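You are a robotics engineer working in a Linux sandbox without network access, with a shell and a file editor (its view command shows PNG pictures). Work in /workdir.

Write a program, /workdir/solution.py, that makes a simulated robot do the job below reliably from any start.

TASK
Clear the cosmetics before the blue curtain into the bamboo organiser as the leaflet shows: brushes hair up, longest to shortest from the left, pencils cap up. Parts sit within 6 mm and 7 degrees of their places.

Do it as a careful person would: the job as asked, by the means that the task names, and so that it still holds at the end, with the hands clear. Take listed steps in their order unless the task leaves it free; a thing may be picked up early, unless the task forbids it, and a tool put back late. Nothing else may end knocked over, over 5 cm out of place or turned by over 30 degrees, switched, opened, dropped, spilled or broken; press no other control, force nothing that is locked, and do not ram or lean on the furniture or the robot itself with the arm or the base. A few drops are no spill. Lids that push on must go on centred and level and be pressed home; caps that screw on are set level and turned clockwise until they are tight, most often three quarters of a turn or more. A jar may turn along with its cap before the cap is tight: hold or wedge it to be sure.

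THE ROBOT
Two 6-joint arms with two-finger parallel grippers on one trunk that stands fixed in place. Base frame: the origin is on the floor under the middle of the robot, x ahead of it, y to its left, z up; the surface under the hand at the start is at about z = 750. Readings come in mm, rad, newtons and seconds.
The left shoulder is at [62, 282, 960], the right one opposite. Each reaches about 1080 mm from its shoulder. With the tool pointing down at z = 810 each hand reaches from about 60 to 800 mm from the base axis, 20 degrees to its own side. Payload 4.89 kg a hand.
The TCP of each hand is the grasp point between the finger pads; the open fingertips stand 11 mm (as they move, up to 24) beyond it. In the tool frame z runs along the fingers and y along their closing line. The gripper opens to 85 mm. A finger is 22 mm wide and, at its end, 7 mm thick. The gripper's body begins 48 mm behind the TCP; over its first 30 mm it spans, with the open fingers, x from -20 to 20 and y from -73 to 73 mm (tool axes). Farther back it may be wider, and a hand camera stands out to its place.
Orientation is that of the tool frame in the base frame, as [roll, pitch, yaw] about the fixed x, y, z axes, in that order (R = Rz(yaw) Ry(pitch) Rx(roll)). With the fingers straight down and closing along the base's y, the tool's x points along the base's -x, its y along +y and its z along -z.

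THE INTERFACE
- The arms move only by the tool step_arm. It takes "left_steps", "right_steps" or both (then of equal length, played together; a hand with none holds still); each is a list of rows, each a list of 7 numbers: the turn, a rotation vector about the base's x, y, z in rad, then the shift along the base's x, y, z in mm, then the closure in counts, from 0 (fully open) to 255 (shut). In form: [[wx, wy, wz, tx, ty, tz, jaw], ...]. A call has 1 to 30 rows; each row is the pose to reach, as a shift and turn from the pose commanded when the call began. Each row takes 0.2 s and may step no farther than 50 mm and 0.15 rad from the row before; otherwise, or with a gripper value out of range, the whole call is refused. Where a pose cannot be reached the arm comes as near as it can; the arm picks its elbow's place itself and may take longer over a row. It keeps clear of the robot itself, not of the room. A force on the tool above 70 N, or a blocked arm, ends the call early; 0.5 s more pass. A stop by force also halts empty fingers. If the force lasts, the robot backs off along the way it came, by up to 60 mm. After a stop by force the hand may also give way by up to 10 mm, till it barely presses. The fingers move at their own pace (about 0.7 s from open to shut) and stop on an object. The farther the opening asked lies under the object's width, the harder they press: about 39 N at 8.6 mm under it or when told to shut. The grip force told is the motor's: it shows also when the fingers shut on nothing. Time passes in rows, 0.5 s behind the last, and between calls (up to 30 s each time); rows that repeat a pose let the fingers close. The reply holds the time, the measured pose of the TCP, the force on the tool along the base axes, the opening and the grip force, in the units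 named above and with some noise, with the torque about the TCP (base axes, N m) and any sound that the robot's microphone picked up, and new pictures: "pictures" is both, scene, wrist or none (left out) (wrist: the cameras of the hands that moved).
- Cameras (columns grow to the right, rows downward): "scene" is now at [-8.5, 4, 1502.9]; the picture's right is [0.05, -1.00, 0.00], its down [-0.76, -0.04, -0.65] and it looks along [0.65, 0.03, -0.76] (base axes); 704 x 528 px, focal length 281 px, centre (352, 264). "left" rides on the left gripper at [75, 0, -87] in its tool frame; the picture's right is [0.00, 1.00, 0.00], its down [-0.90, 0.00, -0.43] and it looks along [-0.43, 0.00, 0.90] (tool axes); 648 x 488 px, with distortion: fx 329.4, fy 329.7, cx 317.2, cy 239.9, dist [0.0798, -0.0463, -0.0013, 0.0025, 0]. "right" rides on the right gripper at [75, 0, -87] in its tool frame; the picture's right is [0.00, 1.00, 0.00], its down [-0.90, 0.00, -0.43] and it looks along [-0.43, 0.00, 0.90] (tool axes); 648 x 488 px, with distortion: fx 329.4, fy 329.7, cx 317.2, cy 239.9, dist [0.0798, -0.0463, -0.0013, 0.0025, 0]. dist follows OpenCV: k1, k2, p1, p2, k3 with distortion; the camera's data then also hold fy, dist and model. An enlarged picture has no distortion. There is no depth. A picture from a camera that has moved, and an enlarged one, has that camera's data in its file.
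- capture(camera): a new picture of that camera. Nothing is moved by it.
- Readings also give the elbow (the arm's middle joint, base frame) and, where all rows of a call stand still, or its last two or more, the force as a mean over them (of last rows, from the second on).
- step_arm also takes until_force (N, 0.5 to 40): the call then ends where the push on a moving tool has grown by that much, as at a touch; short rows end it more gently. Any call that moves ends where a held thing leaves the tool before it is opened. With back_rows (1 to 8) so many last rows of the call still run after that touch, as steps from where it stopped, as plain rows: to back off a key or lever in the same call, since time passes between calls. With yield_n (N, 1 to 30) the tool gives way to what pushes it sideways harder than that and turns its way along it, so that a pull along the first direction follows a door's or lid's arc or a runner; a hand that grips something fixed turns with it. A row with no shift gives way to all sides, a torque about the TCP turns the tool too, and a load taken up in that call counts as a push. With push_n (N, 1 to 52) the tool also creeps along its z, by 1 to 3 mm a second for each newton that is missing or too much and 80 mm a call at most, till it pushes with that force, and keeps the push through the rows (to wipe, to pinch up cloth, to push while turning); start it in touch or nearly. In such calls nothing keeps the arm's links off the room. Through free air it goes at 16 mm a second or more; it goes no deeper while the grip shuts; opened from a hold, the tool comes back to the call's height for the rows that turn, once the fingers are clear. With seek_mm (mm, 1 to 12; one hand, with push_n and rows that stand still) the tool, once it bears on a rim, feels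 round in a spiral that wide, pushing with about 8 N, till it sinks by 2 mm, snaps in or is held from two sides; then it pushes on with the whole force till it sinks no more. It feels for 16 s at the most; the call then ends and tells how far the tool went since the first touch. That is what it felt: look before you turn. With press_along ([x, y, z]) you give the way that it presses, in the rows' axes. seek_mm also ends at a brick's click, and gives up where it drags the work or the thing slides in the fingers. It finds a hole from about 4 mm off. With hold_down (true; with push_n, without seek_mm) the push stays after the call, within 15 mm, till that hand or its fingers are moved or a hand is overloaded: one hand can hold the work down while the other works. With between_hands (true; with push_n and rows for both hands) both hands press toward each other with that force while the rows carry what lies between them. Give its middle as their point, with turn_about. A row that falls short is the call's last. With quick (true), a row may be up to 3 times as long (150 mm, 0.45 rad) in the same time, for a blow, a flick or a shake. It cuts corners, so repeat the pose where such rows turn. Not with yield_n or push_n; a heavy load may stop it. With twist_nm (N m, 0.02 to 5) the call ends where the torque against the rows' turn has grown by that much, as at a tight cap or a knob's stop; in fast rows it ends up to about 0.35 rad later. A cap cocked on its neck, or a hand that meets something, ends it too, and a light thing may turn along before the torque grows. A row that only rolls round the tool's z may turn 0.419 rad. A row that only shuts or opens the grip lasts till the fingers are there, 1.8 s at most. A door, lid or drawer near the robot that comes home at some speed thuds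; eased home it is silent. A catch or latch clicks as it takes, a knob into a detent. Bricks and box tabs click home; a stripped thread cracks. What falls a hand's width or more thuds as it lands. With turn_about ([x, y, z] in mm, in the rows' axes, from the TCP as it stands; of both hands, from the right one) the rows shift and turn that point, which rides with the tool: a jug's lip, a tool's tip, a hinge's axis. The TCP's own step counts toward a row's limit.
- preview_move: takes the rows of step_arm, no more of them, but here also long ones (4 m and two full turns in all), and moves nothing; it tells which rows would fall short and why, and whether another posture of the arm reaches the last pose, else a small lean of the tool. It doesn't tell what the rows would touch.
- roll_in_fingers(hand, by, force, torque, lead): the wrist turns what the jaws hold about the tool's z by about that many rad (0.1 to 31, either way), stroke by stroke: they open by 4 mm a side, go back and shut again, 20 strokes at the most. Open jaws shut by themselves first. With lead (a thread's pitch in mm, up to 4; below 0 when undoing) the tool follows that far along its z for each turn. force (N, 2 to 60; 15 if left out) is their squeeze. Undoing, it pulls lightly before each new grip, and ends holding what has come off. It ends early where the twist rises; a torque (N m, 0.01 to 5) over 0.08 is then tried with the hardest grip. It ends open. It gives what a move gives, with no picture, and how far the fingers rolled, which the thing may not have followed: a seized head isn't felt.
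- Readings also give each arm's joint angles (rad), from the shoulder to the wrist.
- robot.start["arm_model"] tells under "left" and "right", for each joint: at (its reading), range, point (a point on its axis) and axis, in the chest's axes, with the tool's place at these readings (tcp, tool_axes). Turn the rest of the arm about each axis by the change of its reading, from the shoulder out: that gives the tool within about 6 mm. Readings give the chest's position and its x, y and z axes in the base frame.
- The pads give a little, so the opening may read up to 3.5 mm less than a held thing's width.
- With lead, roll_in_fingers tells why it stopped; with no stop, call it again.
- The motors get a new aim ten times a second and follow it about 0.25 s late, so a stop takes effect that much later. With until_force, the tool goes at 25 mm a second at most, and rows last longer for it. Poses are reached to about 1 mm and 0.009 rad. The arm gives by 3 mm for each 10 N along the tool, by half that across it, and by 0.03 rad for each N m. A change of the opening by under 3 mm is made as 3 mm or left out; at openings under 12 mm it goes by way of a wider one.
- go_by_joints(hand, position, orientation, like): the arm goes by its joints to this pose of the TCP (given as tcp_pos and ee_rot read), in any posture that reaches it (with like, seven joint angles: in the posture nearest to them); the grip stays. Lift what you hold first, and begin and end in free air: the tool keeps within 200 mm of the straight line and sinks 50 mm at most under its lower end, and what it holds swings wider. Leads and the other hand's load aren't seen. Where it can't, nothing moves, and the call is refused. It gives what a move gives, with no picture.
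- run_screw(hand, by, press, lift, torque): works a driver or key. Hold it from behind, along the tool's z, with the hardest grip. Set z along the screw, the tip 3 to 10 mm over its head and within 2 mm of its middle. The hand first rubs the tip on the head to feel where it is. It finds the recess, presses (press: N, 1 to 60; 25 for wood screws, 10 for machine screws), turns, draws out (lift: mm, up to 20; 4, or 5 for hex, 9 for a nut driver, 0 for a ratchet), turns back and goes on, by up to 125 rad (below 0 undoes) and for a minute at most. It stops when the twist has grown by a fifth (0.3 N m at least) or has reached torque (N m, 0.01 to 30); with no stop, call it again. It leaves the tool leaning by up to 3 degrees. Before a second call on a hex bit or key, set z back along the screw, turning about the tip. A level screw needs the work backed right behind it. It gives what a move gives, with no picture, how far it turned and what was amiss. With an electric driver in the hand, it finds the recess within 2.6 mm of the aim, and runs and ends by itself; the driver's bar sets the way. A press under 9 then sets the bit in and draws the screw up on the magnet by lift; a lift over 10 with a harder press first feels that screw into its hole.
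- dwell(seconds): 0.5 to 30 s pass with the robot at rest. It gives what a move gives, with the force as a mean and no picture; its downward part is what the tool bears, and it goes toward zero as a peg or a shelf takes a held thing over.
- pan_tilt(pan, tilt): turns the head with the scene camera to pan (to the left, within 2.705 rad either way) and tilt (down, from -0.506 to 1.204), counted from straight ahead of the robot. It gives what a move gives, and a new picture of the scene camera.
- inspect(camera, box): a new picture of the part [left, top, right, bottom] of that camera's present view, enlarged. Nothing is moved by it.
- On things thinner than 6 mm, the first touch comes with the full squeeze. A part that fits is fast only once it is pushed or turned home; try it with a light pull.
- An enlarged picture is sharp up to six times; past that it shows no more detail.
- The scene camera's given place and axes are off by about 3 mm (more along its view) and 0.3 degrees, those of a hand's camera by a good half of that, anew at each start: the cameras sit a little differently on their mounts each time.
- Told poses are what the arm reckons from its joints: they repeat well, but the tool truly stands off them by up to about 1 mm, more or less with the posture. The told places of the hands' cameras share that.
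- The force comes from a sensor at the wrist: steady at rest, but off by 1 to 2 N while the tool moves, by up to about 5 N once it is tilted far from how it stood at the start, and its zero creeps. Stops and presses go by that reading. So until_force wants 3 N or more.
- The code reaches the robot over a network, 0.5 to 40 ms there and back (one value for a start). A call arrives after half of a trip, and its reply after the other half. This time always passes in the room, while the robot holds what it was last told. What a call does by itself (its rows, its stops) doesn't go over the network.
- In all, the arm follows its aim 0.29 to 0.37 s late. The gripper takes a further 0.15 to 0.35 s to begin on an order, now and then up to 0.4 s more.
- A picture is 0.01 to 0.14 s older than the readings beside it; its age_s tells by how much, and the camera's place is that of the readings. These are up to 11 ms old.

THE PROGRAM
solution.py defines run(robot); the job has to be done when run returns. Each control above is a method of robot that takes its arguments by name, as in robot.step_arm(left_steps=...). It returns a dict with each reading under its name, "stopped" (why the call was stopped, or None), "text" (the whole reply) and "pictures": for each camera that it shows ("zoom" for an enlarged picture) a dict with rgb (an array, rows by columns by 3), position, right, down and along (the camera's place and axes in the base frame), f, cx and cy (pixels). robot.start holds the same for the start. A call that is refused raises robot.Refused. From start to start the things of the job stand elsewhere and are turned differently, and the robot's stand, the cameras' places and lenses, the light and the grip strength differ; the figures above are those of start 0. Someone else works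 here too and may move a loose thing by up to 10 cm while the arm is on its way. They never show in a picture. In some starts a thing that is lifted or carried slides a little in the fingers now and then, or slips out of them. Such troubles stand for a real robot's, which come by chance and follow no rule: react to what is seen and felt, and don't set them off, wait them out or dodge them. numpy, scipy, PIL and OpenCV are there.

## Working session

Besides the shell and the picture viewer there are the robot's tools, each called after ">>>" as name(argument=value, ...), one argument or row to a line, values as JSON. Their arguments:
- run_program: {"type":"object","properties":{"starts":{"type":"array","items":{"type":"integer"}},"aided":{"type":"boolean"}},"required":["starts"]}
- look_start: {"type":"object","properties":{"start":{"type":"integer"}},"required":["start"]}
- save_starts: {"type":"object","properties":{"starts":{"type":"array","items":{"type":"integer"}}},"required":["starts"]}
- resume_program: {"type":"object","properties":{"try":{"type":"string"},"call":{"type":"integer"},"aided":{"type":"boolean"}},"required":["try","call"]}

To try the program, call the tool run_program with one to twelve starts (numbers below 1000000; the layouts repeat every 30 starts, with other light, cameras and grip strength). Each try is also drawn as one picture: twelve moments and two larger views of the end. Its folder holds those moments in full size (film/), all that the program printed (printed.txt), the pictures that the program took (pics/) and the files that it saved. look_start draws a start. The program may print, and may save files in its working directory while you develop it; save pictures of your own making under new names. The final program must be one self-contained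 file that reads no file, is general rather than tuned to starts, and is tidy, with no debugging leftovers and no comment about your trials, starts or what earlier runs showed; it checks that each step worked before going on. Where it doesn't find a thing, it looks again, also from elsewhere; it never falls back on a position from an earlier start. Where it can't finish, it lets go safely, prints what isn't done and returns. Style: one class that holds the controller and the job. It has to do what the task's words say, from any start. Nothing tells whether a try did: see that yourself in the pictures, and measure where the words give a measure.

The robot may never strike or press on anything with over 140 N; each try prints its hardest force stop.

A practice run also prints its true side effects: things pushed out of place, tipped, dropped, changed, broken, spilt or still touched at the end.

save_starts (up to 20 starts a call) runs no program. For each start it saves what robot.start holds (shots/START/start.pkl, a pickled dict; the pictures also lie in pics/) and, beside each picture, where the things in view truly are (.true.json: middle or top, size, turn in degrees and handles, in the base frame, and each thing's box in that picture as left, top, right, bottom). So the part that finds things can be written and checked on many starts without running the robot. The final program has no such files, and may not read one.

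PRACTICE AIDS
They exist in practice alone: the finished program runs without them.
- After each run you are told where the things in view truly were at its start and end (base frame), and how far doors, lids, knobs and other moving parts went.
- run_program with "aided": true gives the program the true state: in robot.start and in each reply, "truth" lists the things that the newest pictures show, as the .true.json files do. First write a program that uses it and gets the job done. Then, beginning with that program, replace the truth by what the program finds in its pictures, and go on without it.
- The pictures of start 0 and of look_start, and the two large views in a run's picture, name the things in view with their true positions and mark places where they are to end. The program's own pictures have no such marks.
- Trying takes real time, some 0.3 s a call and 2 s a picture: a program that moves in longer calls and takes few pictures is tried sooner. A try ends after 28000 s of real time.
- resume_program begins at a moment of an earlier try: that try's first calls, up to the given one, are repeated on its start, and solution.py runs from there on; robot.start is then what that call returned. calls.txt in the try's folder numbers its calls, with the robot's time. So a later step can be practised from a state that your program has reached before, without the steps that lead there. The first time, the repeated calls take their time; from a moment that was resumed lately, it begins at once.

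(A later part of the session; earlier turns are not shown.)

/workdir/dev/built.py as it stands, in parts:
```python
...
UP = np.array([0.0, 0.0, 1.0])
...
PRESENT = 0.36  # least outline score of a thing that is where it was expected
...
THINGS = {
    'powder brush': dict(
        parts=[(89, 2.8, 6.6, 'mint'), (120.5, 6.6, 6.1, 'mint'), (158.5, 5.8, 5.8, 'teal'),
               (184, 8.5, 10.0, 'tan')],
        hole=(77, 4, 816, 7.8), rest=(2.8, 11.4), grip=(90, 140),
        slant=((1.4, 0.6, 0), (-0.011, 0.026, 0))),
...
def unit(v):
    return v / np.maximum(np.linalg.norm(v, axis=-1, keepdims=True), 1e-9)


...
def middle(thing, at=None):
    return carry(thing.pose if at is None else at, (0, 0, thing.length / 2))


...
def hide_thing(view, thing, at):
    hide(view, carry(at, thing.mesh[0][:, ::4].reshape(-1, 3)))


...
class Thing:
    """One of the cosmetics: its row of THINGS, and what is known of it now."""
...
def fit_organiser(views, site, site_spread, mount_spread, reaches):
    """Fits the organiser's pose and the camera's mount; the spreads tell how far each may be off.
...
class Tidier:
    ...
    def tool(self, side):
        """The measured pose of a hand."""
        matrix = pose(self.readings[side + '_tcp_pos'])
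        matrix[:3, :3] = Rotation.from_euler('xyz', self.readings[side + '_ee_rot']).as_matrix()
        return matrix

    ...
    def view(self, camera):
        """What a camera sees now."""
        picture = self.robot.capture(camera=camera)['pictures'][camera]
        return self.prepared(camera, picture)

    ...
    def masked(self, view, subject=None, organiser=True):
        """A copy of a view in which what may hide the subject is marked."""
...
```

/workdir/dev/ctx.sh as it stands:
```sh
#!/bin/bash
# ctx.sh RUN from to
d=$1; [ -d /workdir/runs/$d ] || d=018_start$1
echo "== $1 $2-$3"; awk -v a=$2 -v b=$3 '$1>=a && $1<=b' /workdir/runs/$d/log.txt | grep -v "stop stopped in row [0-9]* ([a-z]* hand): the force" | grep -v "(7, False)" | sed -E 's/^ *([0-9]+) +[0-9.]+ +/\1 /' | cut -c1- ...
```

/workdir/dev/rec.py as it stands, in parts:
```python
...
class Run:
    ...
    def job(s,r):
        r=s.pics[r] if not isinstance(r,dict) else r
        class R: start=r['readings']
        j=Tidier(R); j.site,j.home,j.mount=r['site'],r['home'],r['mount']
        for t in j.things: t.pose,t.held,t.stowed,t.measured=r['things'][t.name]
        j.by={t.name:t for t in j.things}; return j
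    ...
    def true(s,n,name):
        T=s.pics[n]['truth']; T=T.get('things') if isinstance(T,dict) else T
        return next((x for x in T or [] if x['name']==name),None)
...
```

```bash
cd /workdir && for d in runs/019_*; do echo $d $(grep -h ' organiser \[' $d/log.txt | sed -n '2p;$p' | sed 's/.*sup//'); done; dev/ctx.sh 019_start77 63 84; dev/ctx.sh 019_start75 28 145
```

```text
runs/019_start62 0.93 [711.5 265.4 -0.1] 1.00 [711.9 265.5 -0. ]
runs/019_start64 0.89 [611.7 264.5 -0.1] 1.00 [612. 264.2 -0.1]
runs/019_start66 0.94 [710.8 415.9 -0.1] 1.00 [711.6 415.7 -0.1]
runs/019_start67 0.89 [611.8 363.7 -0.4] 1.00 [611.6 363.6 -0.3]
runs/019_start68 0.89 [612.2 365.4 -0.2] 1.00 [612.5 364.9 -0.2]
runs/019_start70 0.86 [661.5 364.9 -0.4] 1.00 [662. 364.6 -0.4]
runs/019_start71 0.87 [611.8 315.3 -0.4] 1.00 [612.2 314.9 -0.4]
runs/019_start72 0.81 [562.6 363.4 -0.5] 1.00 [562.5 363.7 -0.5]
runs/019_start74 0.89 [611.3 314.4 -0.2] 1.00 [611.9 314.5 -0.2]
runs/019_start75 0.89 [562.6 416.7 -0.7] 1.00 [563.2 416.7 -0.6]
runs/019_start77 0.83 [661.1 465.3 -0.2] 1.00 [661.6 464.8 -0.2]
runs/019_start78 0.86 [562.1 264.9 -0.2] 1.00 [562.6 264.9 -0.2]
== 019_start77 63-84
63 fit_resting lotion pump bottle (1.5, False) d [ 0.2 -0.2  0. ] score 0.65 share 1.00 true-est [  0.1  -0.8 -10.5] tilt 0 yaw -74.0
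63 nozzle_turn lotion pump bottle 0.24
63 SURVEY  None w 85.1 85.1
63 PLAN powder brush -> ('powder brush', 'left', 'room 8.0 gap 23', array([691.1, -31.7, 777.2, -66.6, -28.5,   0. ]), None) 0.1s
67 fit_resting powder brush (8, False) d [ 0.  -0.   0.1] score 0.77 share 1.00 true-est [ 0.9 -0.1 -0.1] tilt 87 yaw 113.0
68 fit_resting powder brush (1.5, False) d [ 0.  -0.   0.3] score 0.77 share 1.00 true-est [ 0.8  0.2 -0.1] tilt 87 yaw 113.0
71 feel (4.5, 4.0) False left to go [0.3 0.  0.6] F [ 0.1 -1.8  0.5]
72 feel (0.8,) True left to go [0.3 0.1 3.2] F [-0.2 -0.9  0.8]
74 GRASP powder brush True w 12.4 85.1
77 fit_held powder brush () d [0. 0. 0.] score 0.66 share 0.75 true-est [ 0.7 -0.2 -0. ] tilt 1 yaw 180.0
77 organiser [-1.  -0.2  0. ] yaw 0.6 sup 0.92 [660.4 465.2  -0.2]
79 feel (1.2, 4.0) False left to go [0.  0.2 0.4] F [ 1.3 -2.2 -0.9]
80 feel (4.0, 7.0) False left to go [ 0.1 -0.3 -0.3] F [ 0.8 -1.  -0.3]
81 feel (0.8, 3.0) True left to go [-0.4  0.4  7.6] F [ 1.4 -1.7  1.5]
82 RELEASE powder brush foot [-0.9  1.3 -0.5] lean [ 0.3 -0.4]
82 INSERT powder brush True w 19.1 85.1
84 fit_leaning powder brush () d [-0.  -8.  -0.4] score 0.67 share 0.66 true-est [-0.7 -0.1 -0.4] tilt 6 yaw 180.0
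84 WITHDRAW powder brush None w 19.1 85.1
84 PLAN eyeliner brush -> ('eyeliner brush', 'left', 'room 6.3 gap 16', array([656.5, 225.3, 777.2, 137.6, -28.5,   0. ]), None) 0.1s
== 019_start75 28-145
30 search 1 found .. missing ['eyeliner brush', 'face cream jar']
32 fit_resting eyebrow pencil (8, True) d [-0.  -0.7 -0. ] score 0.79 share 1.00 true-est [ 1.9 -0.2  0.3] tilt 90 yaw 58.0
33 fit_resting eyebrow pencil (1.5, False) d [-0.  -0.2  0.6] score 0.55 share 1.00 true-est [ 2.4 -0.7  0.3] tilt 90 yaw 58.0
33 cap_evidence eyebrow pencil 2.277
33 fit_resting lip brush (8, True) d [ 0.  -6.4  0. ] score 0.62 share 0.93 true-est [   7.6 -364.6   -0.4] tilt 89 yaw 153.0
34 fit_resting lip brush (1.5, False) d [-0.   0.7 -0.3] score 0.53 share 0.96 true-est [   7.9 -363.9   -0.4] tilt 89 yaw 153.0
34 fit_resting eyeshadow brush (8, True) d [-0.   0.9 -0.2] score 0.65 share 0.98 
35 fit_resting eyeshadow brush (1.5, False) d [-0.   0.6 -0.8] score 0.68 share 1.00 
37 fit_resting lip balm (8, True) d [-0.   1.3 -0.4] score 0.89 share 0.96 true-est [-1.2  0.2  0. ] tilt 90 yaw -174.0
38 fit_resting lip balm (1.5, False) d [-0.   0.4  0.4] score 0.84 share 0.98 true-est [-1.5 -0.2  0. ] tilt 90 yaw -174.0
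38 cap_evidence lip balm 3.009
38 fit_resting eyebrow brush (8, True) d [ 0.   2.1 -1.2] score 0.86 share 1.00 true-est [0.6 0.3 0.4] tilt 90 yaw -85.0
39 fit_resting eyebrow brush (1.5, False) d [-0.  -0.1  0.4] score 0.83 share 1.00 true-est [0.3 0.3 0.4] tilt 90 yaw -85.0
39 fit_resting lip liner (8, True) d [-0.   2.   0.5] score 0.84 share 1.00 true-est [-1.6 -0.2 -0.2] tilt 90 yaw -173.0
40 fit_resting lip liner (1.5, False) d [-0.  -0.3  0.3] score 0.64 share 1.00 true-est [-1.9 -0.  -0.2] tilt 90 yaw -173.0
40 cap_evidence lip liner 1.758
40 fit_resting foundation bottle (8, True) d [0.  2.4 0. ] score 0.72 share 1.00 true-est [ 1. -1. -5.] tilt 0 yaw -84.0
41 fit_resting foundation bottle (1.5, False) d [-0.  -0.6  0. ] score 0.72 share 1.00 true-est [ 0.9 -0.4 -5. ] tilt 0 yaw -84.0
43 fit_resting eyeliner pen (8, True) d [-0.  -7.   0.7] score 0.65 share 1.00 true-est [ 3.1 -2.2 -0.2] tilt 90 yaw -48.0
43 fit_resting eyeliner pen (8, True) d [-0.  0.  0.] score 0.65 share 1.00 true-est [ 3.1 -2.2 -0.2] tilt 90 yaw -48.0
44 fit_resting eyeliner pen (1.5, False) d [-0.  -0.2 -0.4] score 0.68 share 1.00 true-est [ 2.7 -2.  -0.2] tilt 90 yaw -48.0
44 cap_evidence eyeliner pen 2.834
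44 fit_resting powder brush (8, True) d [-0.1  1.  -2.7] score 0.82 share 1.00 true-est [ 0.8 -0.4 -0.1] tilt 87 yaw 120.0
45 fit_resting powder brush (1.5, False) d [ 0.  -0.1  0.5] score 0.78 share 1.00 true-est [ 0.6  0.1 -0.1] tilt 87 yaw 120.0
47 fit_resting cleansing balm jar (8, True) d [-0.8  3.  -0. ] score 0.87 share 1.00 true-est [ 0.3 -0.3 -9.5] tilt 0 yaw -95.0
48 fit_resting cleansing balm jar (1.5, False) d [ 0.2 -0.2  0. ] score 0.77 share 1.00 true-est [ 0.1 -0.1 -9.5] tilt 0 yaw -95.0
50 fit_resting blush brush (8, True) d [-0.   3.1 -2. ] score 0.84 share 1.00 true-est [-0.4 -0.2  0. ] tilt 89 yaw 155.0
51 fit_resting blush brush (1.5, False) d [0.  0.  0.4] score 0.81 share 1.00 true-est [-0.7 -0.1  0. ] tilt 89 yaw 155.0
54 fit_resting toner bottle (8, True) d [-1.4  4.2  0. ] score 0.68 share 1.00 true-est [ 1.2  0.3 -8.5] tilt 0 yaw 177.0
55 fit_resting toner bottle (1.5, False) d [ 0.2 -0.2  0. ] score 0.63 share 1.00 true-est [ 1.   0.4 -8.5] tilt 0 yaw 177.0
55 fit_resting lotion pump bottle (8, True) d [-2.5  5.7  0. ] score 0.66 share 1.00 true-est [  1.   -0.5 -10.5] tilt 0 yaw 1.0
56 fit_resting lotion pump bottle (1.5, False) d [ 0.4 -0.5  0. ] score 0.63 share 1.00 true-est [  0.7  -0.  -10.5] tilt 0 yaw 1.0
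56 nozzle_turn lotion pump bottle 1.505
60 fit_resting face powder jar (8, True) d [-2.   5.8  0. ] score 0.79 share 1.00 true-est [ 0.2  0.  -4.2] tilt 0 yaw 22.0
61 fit_resting face powder jar (1.5, False) d [ 0.1 -0.3  0. ] score 0.65 share 1.00 true-est [ 0.1  0.3 -4.2] tilt 0 yaw 22.0
67 scan found ['face cream jar']
67 search 3 found [] missing ['eyeliner brush']
69 fit_resting face cream jar (8, True) d [0.2 0.6 0. ] score 0.83 share 0.95 true-est [-0.8  0.7 -4.5] tilt 0 yaw -76.0
70 fit_resting face cream jar (1.5, False) d [-0.4  0.   0. ] score 0.73 share 0.95 true-est [-0.4  0.7 -4.5] tilt 0 yaw -76.0
70 SURVEY  None w 85.3 85.3
70 PLAN powder brush -> ('powder brush', 'left', 'room 8.0 gap 23', array([622.1, -59.4, 777.2, -59.6, -20.5,   0. ]), None) 0.2s
72 fit_resting powder brush (8, False) d [ 0.  -0.   0.9] score 0.81 share 1.00 true-est [ 0.2  0.9 -0.1] tilt 87 yaw 120.0
73 fit_resting powder brush (1.5, False) d [-0.  -0.  -0.3] score 0.81 share 1.00 true-est [ 0.3  0.6 -0.1] tilt 87 yaw 120.0
76 feel (4.5, 4.0) False left to go [-0.2  0.4 -0.1] F [ 0.8 -0.4  0.6]
77 feel (0.8,) True left to go [ 0.1 -0.6  2. ] F [ 0.3 -0.5  1.7]
79 GRASP powder brush True w 12.4 85.3
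82 fit_held powder brush () d [ 0. -1.  0.] score 0.67 share 0.79 true-est [ 0.7  1.5 -1.5] tilt 2 yaw -180.0
82 organiser [-1.5 -0.   0. ] yaw -1.1 sup 0.88 [560.9 417.   -0.6]
84 feel (1.2, 4.0) False left to go [-0.2 -0.3 -0.8] F [-1.3 -0.4  0.5]
85 feel (4.0, 7.0) False left to go [ 0.2 -0.1  0.2] F [-1.3 -0.8  1.2]
86 feel (0.8, 3.0) True left to go [ 0.1 -0.   8.6] F [-0.6 -1.1  1.1]
87 RELEASE powder brush foot [ 0.6 -0.6  0.7] lean [-0.3  0.4]
87 INSERT powder brush True w 19.1 85.3
89 fit_leaning powder brush () d [ 0.   0.7 -0. ] score 0.69 share 1.00 true-est [ 1.8  0.8 -0.3] tilt 3 yaw -179.0
89 WITHDRAW powder brush None w 19.1 85.3
95 search 1 found ['eyeliner brush'] missing []
97 fit_resting eyeliner brush (8, True) d [-0.   1.8 -1.4] score 0.45 share 0.30 true-est [ -9.  341.8   0.4] tilt 89 yaw -37.0
98 fit_resting eyeliner brush (1.5, False) d [-0.  -2.9 -1.5] score 0.36 share 0.00 true-est [-11.7 339.8   0.4] tilt 89 yaw -37.0
100 fit_resting eyeliner brush (8, True) d [-0.   1.  -2.5] score 0.42 share 0.09 true-est [-10.4 341.5   0.4] tilt 89 yaw -37.0
103 fit_resting eyeliner brush (8, True) d [-0.   0.5 -2.2] score 0.44 share 0.36 true-est [-10.4 341.    0.4] tilt 89 yaw -37.0
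104 fit_resting eyeliner brush (1.5, False) d [ 0.  -3.   0.4] score 0.37 share 0.01 true-est [-11.4 338.1   0.4] tilt 89 yaw -37.0
104 SURVEY  None w 85.3 85.3
104 PLAN eyeliner brush -> ('blush brush', 'left', 'room 4.4 gap 25', array([ 623.6, -203.2,  774.9,  -25.1,    0. ,    0. ]), array([492.6, 121.7, 757. ])) 0.3s
108 fit_resting blush brush (8, False) d [ 0.  -0.7  0.2] score 0.82 share 0.60 true-est [-0.6  0.7  0. ] tilt 89 yaw 155.0
109 fit_resting blush brush (1.5, False) d [0.  0.2 0.2] score 0.79 share 0.65 true-est [-0.8  0.6  0. ] tilt 89 yaw 155.0
112 feel (4.5, 4.0) False left to go [-0.1  0.2 -0.6] F [ 0.2 -0.1  0.2]
113 feel (0.8,) True left to go [ 0.3 -0.2  2.9] F [ 0.5 -0.5  0.6]
115 GRASP blush brush True w 13.7 85.3
117 feel (2.5, 4.0) False left to go [ 0.2 -0.3 -0.3] F [-0.6 -0.3  0.4]
118 feel (0.8,) True left to go [ 0.3 -0.2  5.3] F [0.5 0.1 1. ]
121 LAY_DOWN blush brush None w 24.8 85.3
121 PLAN eyeliner brush -> ('eyeliner brush', 'left', 'room 8.0 gap 16', array([ 611.3, -201.8,  774.9,  -24.4,    0. ,    0. ]), array([ 572.6, -103.3,  752.6])) 0.2s
123 fit_resting eyeliner brush (8, False) d [ 0.2 12.2 12.8] score 0.30 share 1.00 true-est [  3.5 343.4   0.4] tilt 89 yaw -37.0
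123 fit_resting eyeliner brush (8, False) d [-0.   8.3 -0.1] score 0.50 share 1.00 true-est [  6.  351.3   0.4] tilt 89 yaw -37.0
123 fit_resting eyeliner brush (8, False) d [ 0.1 -0.1  3.9] score 0.53 share 1.00 true-est [  9.5 349.5   0.4] tilt 89 yaw -37.0
124 fit_resting eyeliner brush (1.5, False) d [-0.  -0.  -0.9] score 0.56 share 1.00 true-est [  8.7 350.    0.4] tilt 89 yaw -37.0
124 GRASP eyeliner brush False w 85.3 85.3
126 fit_resting eyeliner brush (8, True) d [-0.   5.  -0.9] score 0.57 share 1.00 true-est [ 10.1 354.9   0.4] tilt 89 yaw -37.0
127 fit_resting eyeliner brush (1.5, False) d [-0.  -0.4 -0.5] score 0.46 share 1.00 true-est [  9.5 354.7   0.4] tilt 89 yaw -37.0
127 PLAN eyeliner brush -> ('eyeliner brush', 'left', 'room 8.0 gap 16', array([ 581.7, -210.1,  774.9,  -26.4,   -0. ,    0. ]), array([ 572.6, -103.3,  752.6])) 0.2s
129 fit_resting eyeliner brush (8, False) d [0.  4.2 0.5] score 0.53 share 1.00 true-est [ 11.7 353.1   0.4] tilt 89 yaw -37.0
130 fit_resting eyeliner brush (1.5, False) d [-0.   0.4 -1.2] score 0.43 share 1.00 true-est [ 10.8 354.    0.4] tilt 89 yaw -37.0
133 feel (4.5, 4.0) False left to go [-0.2  0.1 -0.6] F [ 0.1 -0.2  0. ]
134 feel (0.8,) True left to go [-0.4  0.1  2.2] F [0.4 0.3 0.4]
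136 GRASP eyeliner brush True w 6.7 85.3
138 feel (2.5, 4.0) False left to go [ 0.1 -0.3 -0.3] F [0.4 0.4 0.2]
139 feel (0.8,) True left to go [-0.1  0.9  4.5] F [0.1 0.  0.1]
142 LAY_DOWN eyeliner brush None w 16.0 85.3
142 PLAN eyeliner brush -> ('eyeliner brush', 'left', 'room 8.0 gap 16', array([ 564.8, -107.8,  777.2, -149.2,  -28.5,    0. ]), None) 0.2s
145 fit_resting eyeliner brush (8, False) d [-0.  -0.4 -1. ] score 0.59 share 1.00 true-est [ 30.8 235.5   0.4] tilt 89 yaw -37.0
```

```bash
cd /workdir && cat > dev/o2.py <<'EOF'
# organiser fits at the hover, against the truth and the first calibration
from rec import *
import built
def one(d):
    R=Run(d); out=[]; first=None
    for r in R.rec:
        if r['kind']=='plan' and first is None: first=r['site']
        if r['kind']=='fit_held' and r['out'][1]>PRESENT:
            n=r['pic']; j,v=R.view(n); t=j.by[r['name']]; hide_thing(v,t,r['out'][0]); x=R.true(n,'bamboo organiser')
            m=j.masked(v,organiser=False)
            a=fit_organiser([m],first,(5,5,0,.004),0,(3,2,1.5)); b=fit_organiser([m],first,(5,5,5,.004),0,(3,2,1.5))
            out.append((r['name'],*(a[0]-first)[:2,3],*(b[0]-first)[:3,3],a[2],np.degrees(np.arcsin(v.axes[2,2])),*(first[:2,3]-x['centre'][:2]),first[2,3]))
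    return out
if __name__=='__main__':
    from multiprocessing import Pool
    O=sum(Pool(2).map(one,sorted(glob.glob(sys.argv[1]))),[])
    for name in THINGS:
        a=np.array([o[1:] for o in O if o[0]==name]); print(f'{name:20s}',len(a),a.mean(0),a.std(0)[:5])
EOF
export OMP_NUM_THREADS=1 OPENBLAS_NUM_THREADS=1; time python3 dev/o2.py 'runs/019_*'
```

```text
powder brush         12 [-0.87 -0.1  -0.13 -0.32 -0.51  0.95 -3.37 -0.26 -0.05 -0.28] [0.39 0.27 0.3  0.27 0.28]
eyeliner brush       12 [-0.64 -0.29 -0.38 -0.29 -0.21  0.73 -3.38 -0.26 -0.05 -0.28] [0.54 0.42 0.41 0.32 0.23]
eyebrow brush        12 [-0.73 -0.47 -0.3  -0.46 -0.33  0.87 -1.9  -0.26 -0.05 -0.28] [0.41 0.29 0.37 0.19 0.27]
blush brush          12 [-0.64 -0.59 -0.48 -0.51 -0.15  0.79 -3.05 -0.26 -0.05 -0.28] [0.31 0.33 0.25 0.25 0.2 ]
lip brush            12 [-0.72 -0.55 -0.57 -0.44 -0.15  0.75 -2.89 -0.26 -0.05 -0.28] [0.3  0.36 0.29 0.38 0.33]
eyeshadow brush      12 [-0.92 -0.36 -1.15 -0.46  0.19  0.79 -1.22 -0.26 -0.05 -0.28] [0.39 0.33 0.6  0.41 0.57]
lip balm             12 [-0.82 -0.45 -0.42 -0.47 -0.26  0.83 -5.55 -0.26 -0.05 -0.28] [0.42 0.29 0.38 0.29 0.24]
eyeliner pen         12 [-0.86 -0.1  -0.48 -0.27 -0.26  0.84 -3.34 -0.26 -0.05 -0.28] [0.34 0.29 0.32 0.25 0.2 ]
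eyebrow pencil       12 [-0.71  0.09 -0.38  0.   -0.13  0.79 -3.24 -0.26 -0.05 -0.28] [0.65 0.25 0.51 0.29 0.18]
lip liner            15 [-0.32  0.02 -0.35 -0.36  0.14  0.51 -2.89 -0.28 -0.06 -0.3 ] [0.98 0.76 0.71 1.54 0.42]
toner bottle         15 [-0.3  -0.86 -0.17 -0.7  -0.13  0.61 -4.45 -0.17 -0.25 -0.31] [0.4  0.47 0.46 0.45 0.47]
lotion pump bottle   21 [-0.72 -0.9  -0.85 -0.72  0.04  0.68 -2.86 -0.28 -0.29 -0.34] [0.39 0.4  0.78 0.28 0.44]
face cream jar       13 [  0.31  -0.54   0.34  -0.47  -0.11   1.   -56.92  -0.25  -0.13  -0.29] [0.25 0.17 0.24 0.18 0.09]
cleansing balm jar   12 [  0.11  -0.24   0.14  -0.05  -0.1    0.92 -56.25  -0.17  -0.05  -0.28] [0.25 0.42 0.28 0.51 0.36]
face powder jar      12 [  0.2   -0.18   0.22  -0.08   0.03   0.75 -46.88  -0.17  -0.05  -0.28] [0.29 0.3  0.3  0.47 0.32]
foundation bottle    15 [  0.26  -0.18   0.23  -0.17  -0.     1.   -66.63  -0.16  -0.1   -0.29] [0.23 0.25 0.25 0.18 0.19]
real	0m24.083s
user	0m30.781s
sys	0m1.087s
```

```bash
cd /workdir && dev/ctx.sh 019_start62 522 534 200; dev/ctx.sh 019_start67 400 490 200; dev/ctx.sh 019_start70 362 380 200;  dev/ctx.sh 019_start72 356 376 200
```

```text
== 019_start62 522-534
523 fit_resting cleansing balm jar (8, False) d [-0.8 -0.1  0. ] score 0.57 share 0.89 true-est [ 1.2 -0.2 -9.5] tilt 0 yaw -90.0
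524 fit_resting cleansing balm jar (1.5, False) d [-0.2  0.   0. ] score 0.49 share 0.89 true-est [ 1.4 -0.1 -9.5] tilt 0 yaw -90.0
527 feel (4.5, 4.0) False left to go [-0.1 -0.3  0.2] F [-0.9  0.7  0.5]
528 GRASP cleansing balm jar True w 73.2 63.2
532 fit_held cleansing balm jar () d [2.2 0.1 0. ] score 0.33 share 0.86 true-est [ 2.2 -0.8 -9.6] tilt 0 yaw 9.0
532 INSERT cleansing balm jar False w 73.2 63.2
== 019_start67 400-490
400 fit_resting lotion pump bottle (8, False) d [-1.6 -3.3  0. ] score 0.57 share 0.62 true-est [  2.7   1.6 -10.5] tilt 0 yaw -91.0
401 fit_resting lotion pump bottle (1.5, False) d [0.7 0.  0. ] score 0.46 share 0.61 true-est [  2.    1.6 -10.5] tilt 0 yaw -91.0
404 feel (4.5, 4.0) False left to go [ 0.5  0.2 -0.3] F [1.9 4.4 1.3]
405 GRASP lotion pump bottle True w 49.7 64.8
409 fit_held lotion pump bottle () d [3.2 1.4 0. ] score 0.65 share 0.41 true-est [ -1.5  -0.3 -10.5] tilt 1 yaw -91.0
409 organiser [0.  0.1 0. ] yaw 0.9 sup 0.68 [611.2 363.   -0.3]
411 feel (1.2, 4.0) True left to go [-0.1  0.1  1.3] F [2.3 5.3 1.2]
413 fit_held lotion pump bottle () d [ 0.7 -0.2  0. ] score 0.67 share 0.41 true-est [ -1.9  -0.  -10.1] tilt 1 yaw -91.0
413 organiser [0.2 0.2 0. ] yaw 0.2 sup 0.62 [611.4 363.2  -0.3]
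415 feel (1.2, 4.0) True left to go [0.  0.4 1.6] F [ 2.   4.5 -0.2]
416 INSERT lotion pump bottle False w 49.7 64.8
420 feel (2.5, 4.0) False left to go [-0.3  0.3  0. ] F [ 2.   4.3 -0.3]
421 feel (0.8,) True left to go [-0.8 -0.2  4.9] F [1.8 4.2 2.2]
424 LAY_DOWN lotion pump bottle None w 63.7 64.8
424 PUT_ASIDE lotion pump bottle None w 63.7 64.8
424 PLAN lotion pump bottle -> ('lotion pump bottle', 'left', 'room 8.0 gap 64', array([576.9,  41.9, 841. ,  19.9,  59.8,   0. ]), None) 0.1s
426 fit_resting lotion pump bottle (8, False) d [-5.  -2.3  0. ] score 0.58 share 0.63 true-est [  2.2   1.7 -10.5] tilt 0 yaw -91.0
427 fit_resting lotion pump bottle (1.5, False) d [ 0.7 -0.1  0. ] score 0.51 share 0.61 true-est [  1.5   1.8 -10.5] tilt 0 yaw -91.0
430 feel (4.5, 4.0) False left to go [ 0.1 -0.1 -0.3] F [2.1 4.3 1.8]
431 GRASP lotion pump bottle True w 49.7 64.8
435 fit_held lotion pump bottle () d [ 3.8  1.3 -0. ] score 0.65 share 0.41 true-est [-1.9 -0.2 -9.5] tilt 1 yaw -92.0
435 organiser [ 0.  -0.2  0. ] yaw 0.0 sup 0.65 [611.5 363.1  -0.3]
437 feel (1.2, 4.0) True left to go [0.6 0.2 1.1] F [3.1 5.2 1.4]
439 fit_held lotion pump bottle () d [-0.  -0.7  0. ] score 0.67 share 0.41 true-est [ -2.   -0.2 -10.3] tilt 1 yaw -92.0
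439 organiser [-0.5 -0.1  0. ] yaw 0.4 sup 0.62 [611.  363.   -0.3]
441 feel (1.2, 4.0) True left to go [1.  0.2 0.9] F [3.1 4.2 1.6]
442 INSERT lotion pump bottle False w 49.7 64.8
446 feel (2.5, 4.0) False left to go [ 0.3 -0.3 -0.4] F [ 2.2  4.1 -0.5]
447 feel (0.8,) True left to go [ 0.  -0.2  4.9] F [2.  4.2 2.3]
450 LAY_DOWN lotion pump bottle None w 63.7 64.8
450 PUT_ASIDE lotion pump bottle None w 63.7 64.8
450 PLAN lotion pump bottle -> ('lotion pump bottle', 'left', 'room 8.0 gap 64', array([576.9,  41.9, 841. ,  19.9,  59.8,   0. ]), None) 0.1s
452 fit_resting lotion pump bottle (8, False) d [-4.9 -1.9  0. ] score 0.56 share 0.63 true-est [  3.1   2.2 -10.5] tilt 0 yaw -92.0
453 fit_resting lotion pump bottle (1.5, False) d [1.2 0.3 0. ] score 0.50 share 0.61 true-est [  1.9   1.9 -10.5] tilt 0 yaw -92.0
456 feel (4.5, 4.0) False left to go [0.2 0.3 0.4] F [1.7 3.9 1.5]
457 GRASP lotion pump bottle True w 49.7 64.8
461 fit_held lotion pump bottle () d [ 2.6 -0.3  0. ] score 0.72 share 0.40 true-est [ -0.9   1.  -11.1] tilt 0 yaw -93.0
461 organiser [ 0.3 -0.2  0. ] yaw 0.4 sup 0.71 [611.3 362.8  -0.3]
463 feel (1.2, 4.0) False left to go [-0.2  0.  -0.5] F [ 1.8  4.  -0.5]
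464 feel (4.0, 7.0) False left to go [ 0.2 -0.8  0.1] F [ 2.1  4.2 -0.7]
465 feel (0.8, 3.0) True left to go [-0.1 -0.4  8.9] F [2.4 4.  2. ]
466 RELEASE lotion pump bottle foot [ 0.  -0.6  0.9] lean [-0.1  0.1]
466 INSERT lotion pump bottle True w 58.3 64.8
468 fit_resting lotion pump bottle (2.5, False) d [ 0.  -0.5 -0. ] score 0.59 share 1.00 true-est [ -0.9   1.3 -10.2] tilt 0 yaw -93.0
468 fit_leaning lotion pump bottle () d [ 0.  -0.5 -0. ] score 0.59 share 1.00 true-est [ -0.9   1.3 -10.2] tilt 0 yaw -93.0
470 fit_resting lotion pump bottle (8, True) d [-0.7 -0.5  0. ] score 0.68 share 1.00 true-est [ -0.2   1.8 -10.2] tilt 0 yaw -93.0
471 fit_resting lotion pump bottle (1.5, False) d [ 0.3 -0.2 -0. ] score 0.65 share 1.00 true-est [ -0.5   2.  -10.2] tilt 0 yaw -93.0
471 nozzle_turn lotion pump bottle -0.084
471 WITHDRAW lotion pump bottle None w 85.3 64.8
471 PLAN lotion pump bottle -> ('lotion pump bottle', 'left', 'room 6.0 gap 64', array([657.5, 423.2, 861.5,  29.8,  71.2,   0. ]), None) 0.0s
473 fit_resting lotion pump bottle (8, False) d [-1.7 -0.8  0. ] score 0.46 share 0.40 true-est [  1.3   2.6 -10.2] tilt 0 yaw -93.0
474 fit_resting lotion pump bottle (1.5, False) d [ 0.6  0.3 -0. ] score 0.42 share 0.39 true-est [  0.6   2.4 -10.2] tilt 0 yaw -93.0
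477 feel (4.5, 4.0) False left to go [0.  0.1 0.4] F [2.2 4.8 2.3]
478 GRASP lotion pump bottle True w 49.7 64.8
480 fit_held lotion pump bottle () d [ 2.5  0.5 -0. ] score 0.56 share 0.56 true-est [ -0.9   0.5 -10.6] tilt 1 yaw -88.0
480 organiser [-0.1 -0.2  0. ] yaw -0.1 sup 0.40 [611.2 362.7  -0.3]
482 feel (1.2, 4.0) False left to go [0.5 0.3 0.5] F [3.7 4.5 1.9]
483 feel (4.0, 7.0) False left to go [-0.3  0.5 -0.7] F [4.3 4.5 0.1]
484 feel (0.8, 3.0) True left to go [-0.3 -0.4  8.5] F [2.3 4.8 2.7]
485 RELEASE lotion pump bottle foot [-0.5 -0.7  0.5] lean [0.1 0.2]
485 INSERT lotion pump bottle True w 58.3 64.8
487 fit_resting lotion pump bottle (2.5, False) d [0.1 1.5 0. ] score 0.58 share 1.00 true-est [ -1.3   0.2 -10.2] tilt 0 yaw -87.0
487 fit_leaning lotion pump bottle () d [0.1 1.5 0. ] score 0.58 share 1.00 true-est [ -1.3   0.2 -10.2] tilt 0 yaw -87.0
489 fit_resting lotion pump bottle (8, True) d [-1.9 -1.4 -0. ] score 0.67 share 1.00 true-est [  0.6   1.6 -10.2] tilt 0 yaw -87.0
490 fit_resting lotion pump bottle (1.5, False) d [ 0.2 -0.2 -0. ] score 0.65 share 1.00 true-est [  0.4   1.8 -10.2] tilt 0 yaw -87.0
490 nozzle_turn lotion pump bottle 0.005
490 WITHDRAW lotion pump bottle None w 85.3 64.8
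490 PLAN face cream jar -> ('face cream jar', 'left', 'room 3.6 gap 85', array([771.3, -83.7, 794. ,  49.7,  28.5,   0. ]), None) 0.1s
== 019_start70 362-380
362 fit_resting lip liner (8, False) d [-0.   0.4  0.1] score 0.74 share 1.00 true-est [-1.8 -0.5 -0.2] tilt 90 yaw -173.0
363 fit_resting lip liner (1.5, False) d [-0.  -0.6  0.6] score 0.61 share 1.00 true-est [-2.5  0.1 -0.2] tilt 90 yaw -173.0
366 feel (4.5, 4.0) False left to go [ 0.4 -0.7 -0.3] F [ 0.8 -2.6  0.9]
367 feel (0.8,) True left to go [0.5 0.5 3.1] F [ 0.8 -2.3  2. ]
369 GRASP lip liner True w 8.4 25.2
371 fit_held lip liner () d [ 0.  -2.5  0. ] score 0.60 share 0.76 true-est [-1.2  2.9 -3. ] tilt 1 yaw -148.0
371 organiser [0.1 0.6 0. ] yaw 1.4 sup 0.66 [661.8 365.4  -0.4]
373 feel (1.2, 4.0) True left to go [ 0.1 -0.6  4.4] F [-2.   1.1 -1.2]
375 fit_held lip liner () d [-0.  -0.4  0. ] score 0.57 share 0.76 true-est [-1.3  2.  -3.2] tilt 1 yaw -148.0
375 organiser [-0.2 -0.   0. ] yaw 0.6 sup 0.62 [661.6 365.4  -0.4]
377 feel (1.2, 4.0) True left to go [-0.2 -0.5  4.6] F [-1.3  0.5 -0.6]
378 INSERT lip liner False w 8.4 25.2
380 feel (2.5, 4.0) False left to go [ 0.4 -0.2 -0.1] F [ 0.7 -2.8  1.4]
== 019_start72 356-376
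357 fit_resting toner bottle (8, False) d [-2.2 -0.2  0. ] score 0.61 share 0.53 true-est [ 1.6  1.4 -8.5] tilt 0 yaw -94.0
358 fit_resting toner bottle (1.5, False) d [ 1.  -0.2  0. ] score 0.52 share 0.51 true-est [ 0.6  1.6 -8.5] tilt 0 yaw -94.0
361 feel (4.5, 4.0) False left to go [-0.2 -0.1 -0.9] F [-0.2 -0.9  2.1]
362 GRASP toner bottle True w 46.1 24.7
367 fit_held toner bottle () d [-1.  -0.7  0. ] score 0.50 share 0.35 true-est [-1.5 -0.8 -9. ] tilt 1 yaw -32.0
367 organiser [ 0.9 -0.4  0. ] yaw -2.0 sup 0.46 [562.5 362.8  -0.5]
369 feel (1.2, 4.0) True left to go [0.9 0.3 0.6] F [-1.5  0.2 -2.1]
371 fit_held toner bottle () d [-0.6  0.   0. ] score 0.52 share 0.35 true-est [-1.7 -0.  -8.2] tilt 1 yaw -32.0
371 organiser [0.1 0.1 0. ] yaw -0.2 sup 0.46 [562.6 362.9  -0.5]
373 feel (1.2, 4.0) True left to go [-0.9  0.7  1.3] F [-0.4  1.2 -2.8]
374 INSERT toner bottle False w 45.6 24.7
```

```bash
cd /workdir && cat > dev/h10.py <<'EOF'
# errors (truth - estimate) along the view and across it: looks from above, looks at the grip, held fits
from rec import *
from collections import defaultdict
S=defaultdict(list)
for d in sorted(sum((glob.glob(g) for g in sys.argv[1:]),[])):
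    R=Run(d); last={}
    for r in R.rec:
        if r['kind'] in('fit_held','fit_resting'):
            n=r['pic']
            if n not in R.pics: continue
            P=R.pics[n]; x=R.true(n,r['name'])
            if not x or P['camera']=='scene' or r['out'][1]<.4: continue
            t=Thing(r['name']); j=R.job(n); tool=j.tool(P['camera']); y=unit(tool[:3,1]*(1,1,0)); f=np.cross(y,UP); c=np.array(x['centre'])
            e=lambda at:[(c-middle(t,at))@f,(c-middle(t,at))@y]
            if r['kind']=='fit_held':
                if x['tilt']<3 and np.abs(e(tool@r['held'])).max()<6: S[r['name'],'held'].append(e(tool@r['held'])+e(r['out'][0]))
            elif r['args'][1]==1.5 and not t.lies and not P['things'][t.name][2]:
                top=tool[2,3]>990; 
                if np.abs(e(r['out'][0])).max()<6:
                    prev=P['things'][t.name][0]
                    S[r['name'],'top' if top else 'aim'].append(e(prev)+e(r['out'][0]))
for name in THINGS:
    for k in('top','aim','held'):
        a=np.array(S[name,k])
        if len(a): print(f'{name:20s} {k:5s} {len(a):3d} before {a[:,:2].mean(0)} sd {a[:,:2].std(0)}   after {a[:,2:].mean(0)} sd {a[:,2:].std(0)}')
EOF
export OMP_NUM_THREADS=1 OPENBLAS_NUM_THREADS=1; time python3 dev/h10.py 'runs/019_*'
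```

```text
powder brush         held   12 before [ 0.69 -0.08] sd [0.38 0.39]   after [0.69 0.32] sd [0.38 0.85]
eyeliner brush       held   11 before [ 0.29 -0.31] sd [0.3  0.51]   after [0.29 0.17] sd [0.3  0.92]
eyebrow brush        held   12 before [ 0.44 -0.07] sd [0.32 0.34]   after [0.44 0.06] sd [0.32 0.48]
blush brush          held   12 before [-0.04  0.02] sd [0.32 0.41]   after [-0.04  0.17] sd [0.32 0.83]
lip brush            held   11 before [ 0.3  -0.06] sd [0.44 0.33]   after [ 0.3  -0.15] sd [0.44 0.9 ]
eyeshadow brush      held    1 before [-0.02  0.1 ] sd [0. 0.]   after [-0.02 -0.72] sd [0. 0.]
lip balm             held   12 before [ 0.22 -0.11] sd [0.37 0.29]   after [0.22 0.08] sd [0.37 0.72]
eyeliner pen         held   12 before [ 0.38 -0.09] sd [0.27 0.41]   after [0.38 0.09] sd [0.27 0.99]
eyebrow pencil       held   12 before [ 0.11 -0.28] sd [0.55 0.44]   after [0.11 0.23] sd [0.55 0.68]
lip liner            held   15 before [0.07 0.43] sd [0.34 0.78]   after [0.07 0.75] sd [0.34 1.3 ]
toner bottle         top    12 before [-1.78  2.93] sd [1.91 2.16]   after [ 0.22 -0.15] sd [0.91 0.99]
toner bottle         aim    19 before [0.3  0.06] sd [0.95 1.03]   after [0.93 0.21] sd [1.25 0.94]
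toner bottle         held   15 before [ 0.15 -0.08] sd [1.93 0.51]   after [-1.49  0.15] sd [0.54 0.75]
lotion pump bottle   top    14 before [-1.96  3.3 ] sd [1.42 1.5 ]   after [0.11 0.03] sd [0.63 0.79]
lotion pump bottle   aim    29 before [-0.13  0.18] sd [1.26 0.98]   after [1.26 0.32] sd [1.06 0.8 ]
lotion pump bottle   held   21 before [0.85 0.01] sd [1.74 0.5 ]   after [-1.2   0.23] sd [0.84 0.8 ]
face cream jar       top    14 before [-3.01  0.71] sd [1.6  0.77]   after [-0.41  0.52] sd [0.78 0.72]
face cream jar       aim    17 before [-0.29  0.22] sd [1.04 0.63]   after [-0.51  0.16] sd [0.79 0.61]
face cream jar       held   13 before [-0.47  0.17] sd [0.91 0.44]   after [-0.98  0.49] sd [1.08 0.94]
cleansing balm jar   top    13 before [-1.46  1.43] sd [0.86 0.69]   after [0.53 0.07] sd [0.67 0.69]
cleansing balm jar   aim    14 before [ 0.3  -1.19] sd [1.33 3.08]   after [0.72 0.23] sd [0.45 0.81]
cleansing balm jar   held   12 before [ 0.67 -0.02] sd [0.5  0.47]   after [0.63 0.22] sd [0.52 0.78]
face powder jar      top    13 before [-2.8   2.61] sd [0.84 1.16]   after [0.33 0.25] sd [0.58 0.84]
face powder jar      aim    14 before [0.45 0.16] sd [0.49 0.69]   after [0.16 0.38] sd [0.83 0.72]
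face powder jar      held   12 before [ 0.32 -0.15] sd [0.74 0.24]   after [-0.39 -0.09] sd [0.57 0.87]
foundation bottle    top    13 before [-0.34  0.69] sd [0.85 0.74]   after [ 0.37 -0.27] sd [0.73 0.83]
foundation bottle    aim    15 before [-0.6  1.5] sd [1.86 3.31]   after [0.09 0.4 ] sd [0.59 1.17]
foundation bottle    held   13 before [ 0.44 -0.04] sd [0.75 0.42]   after [0.79 0.27] sd [0.75 0.64]
real	0m7.361s
user	0m6.307s
sys	0m0.074s
```

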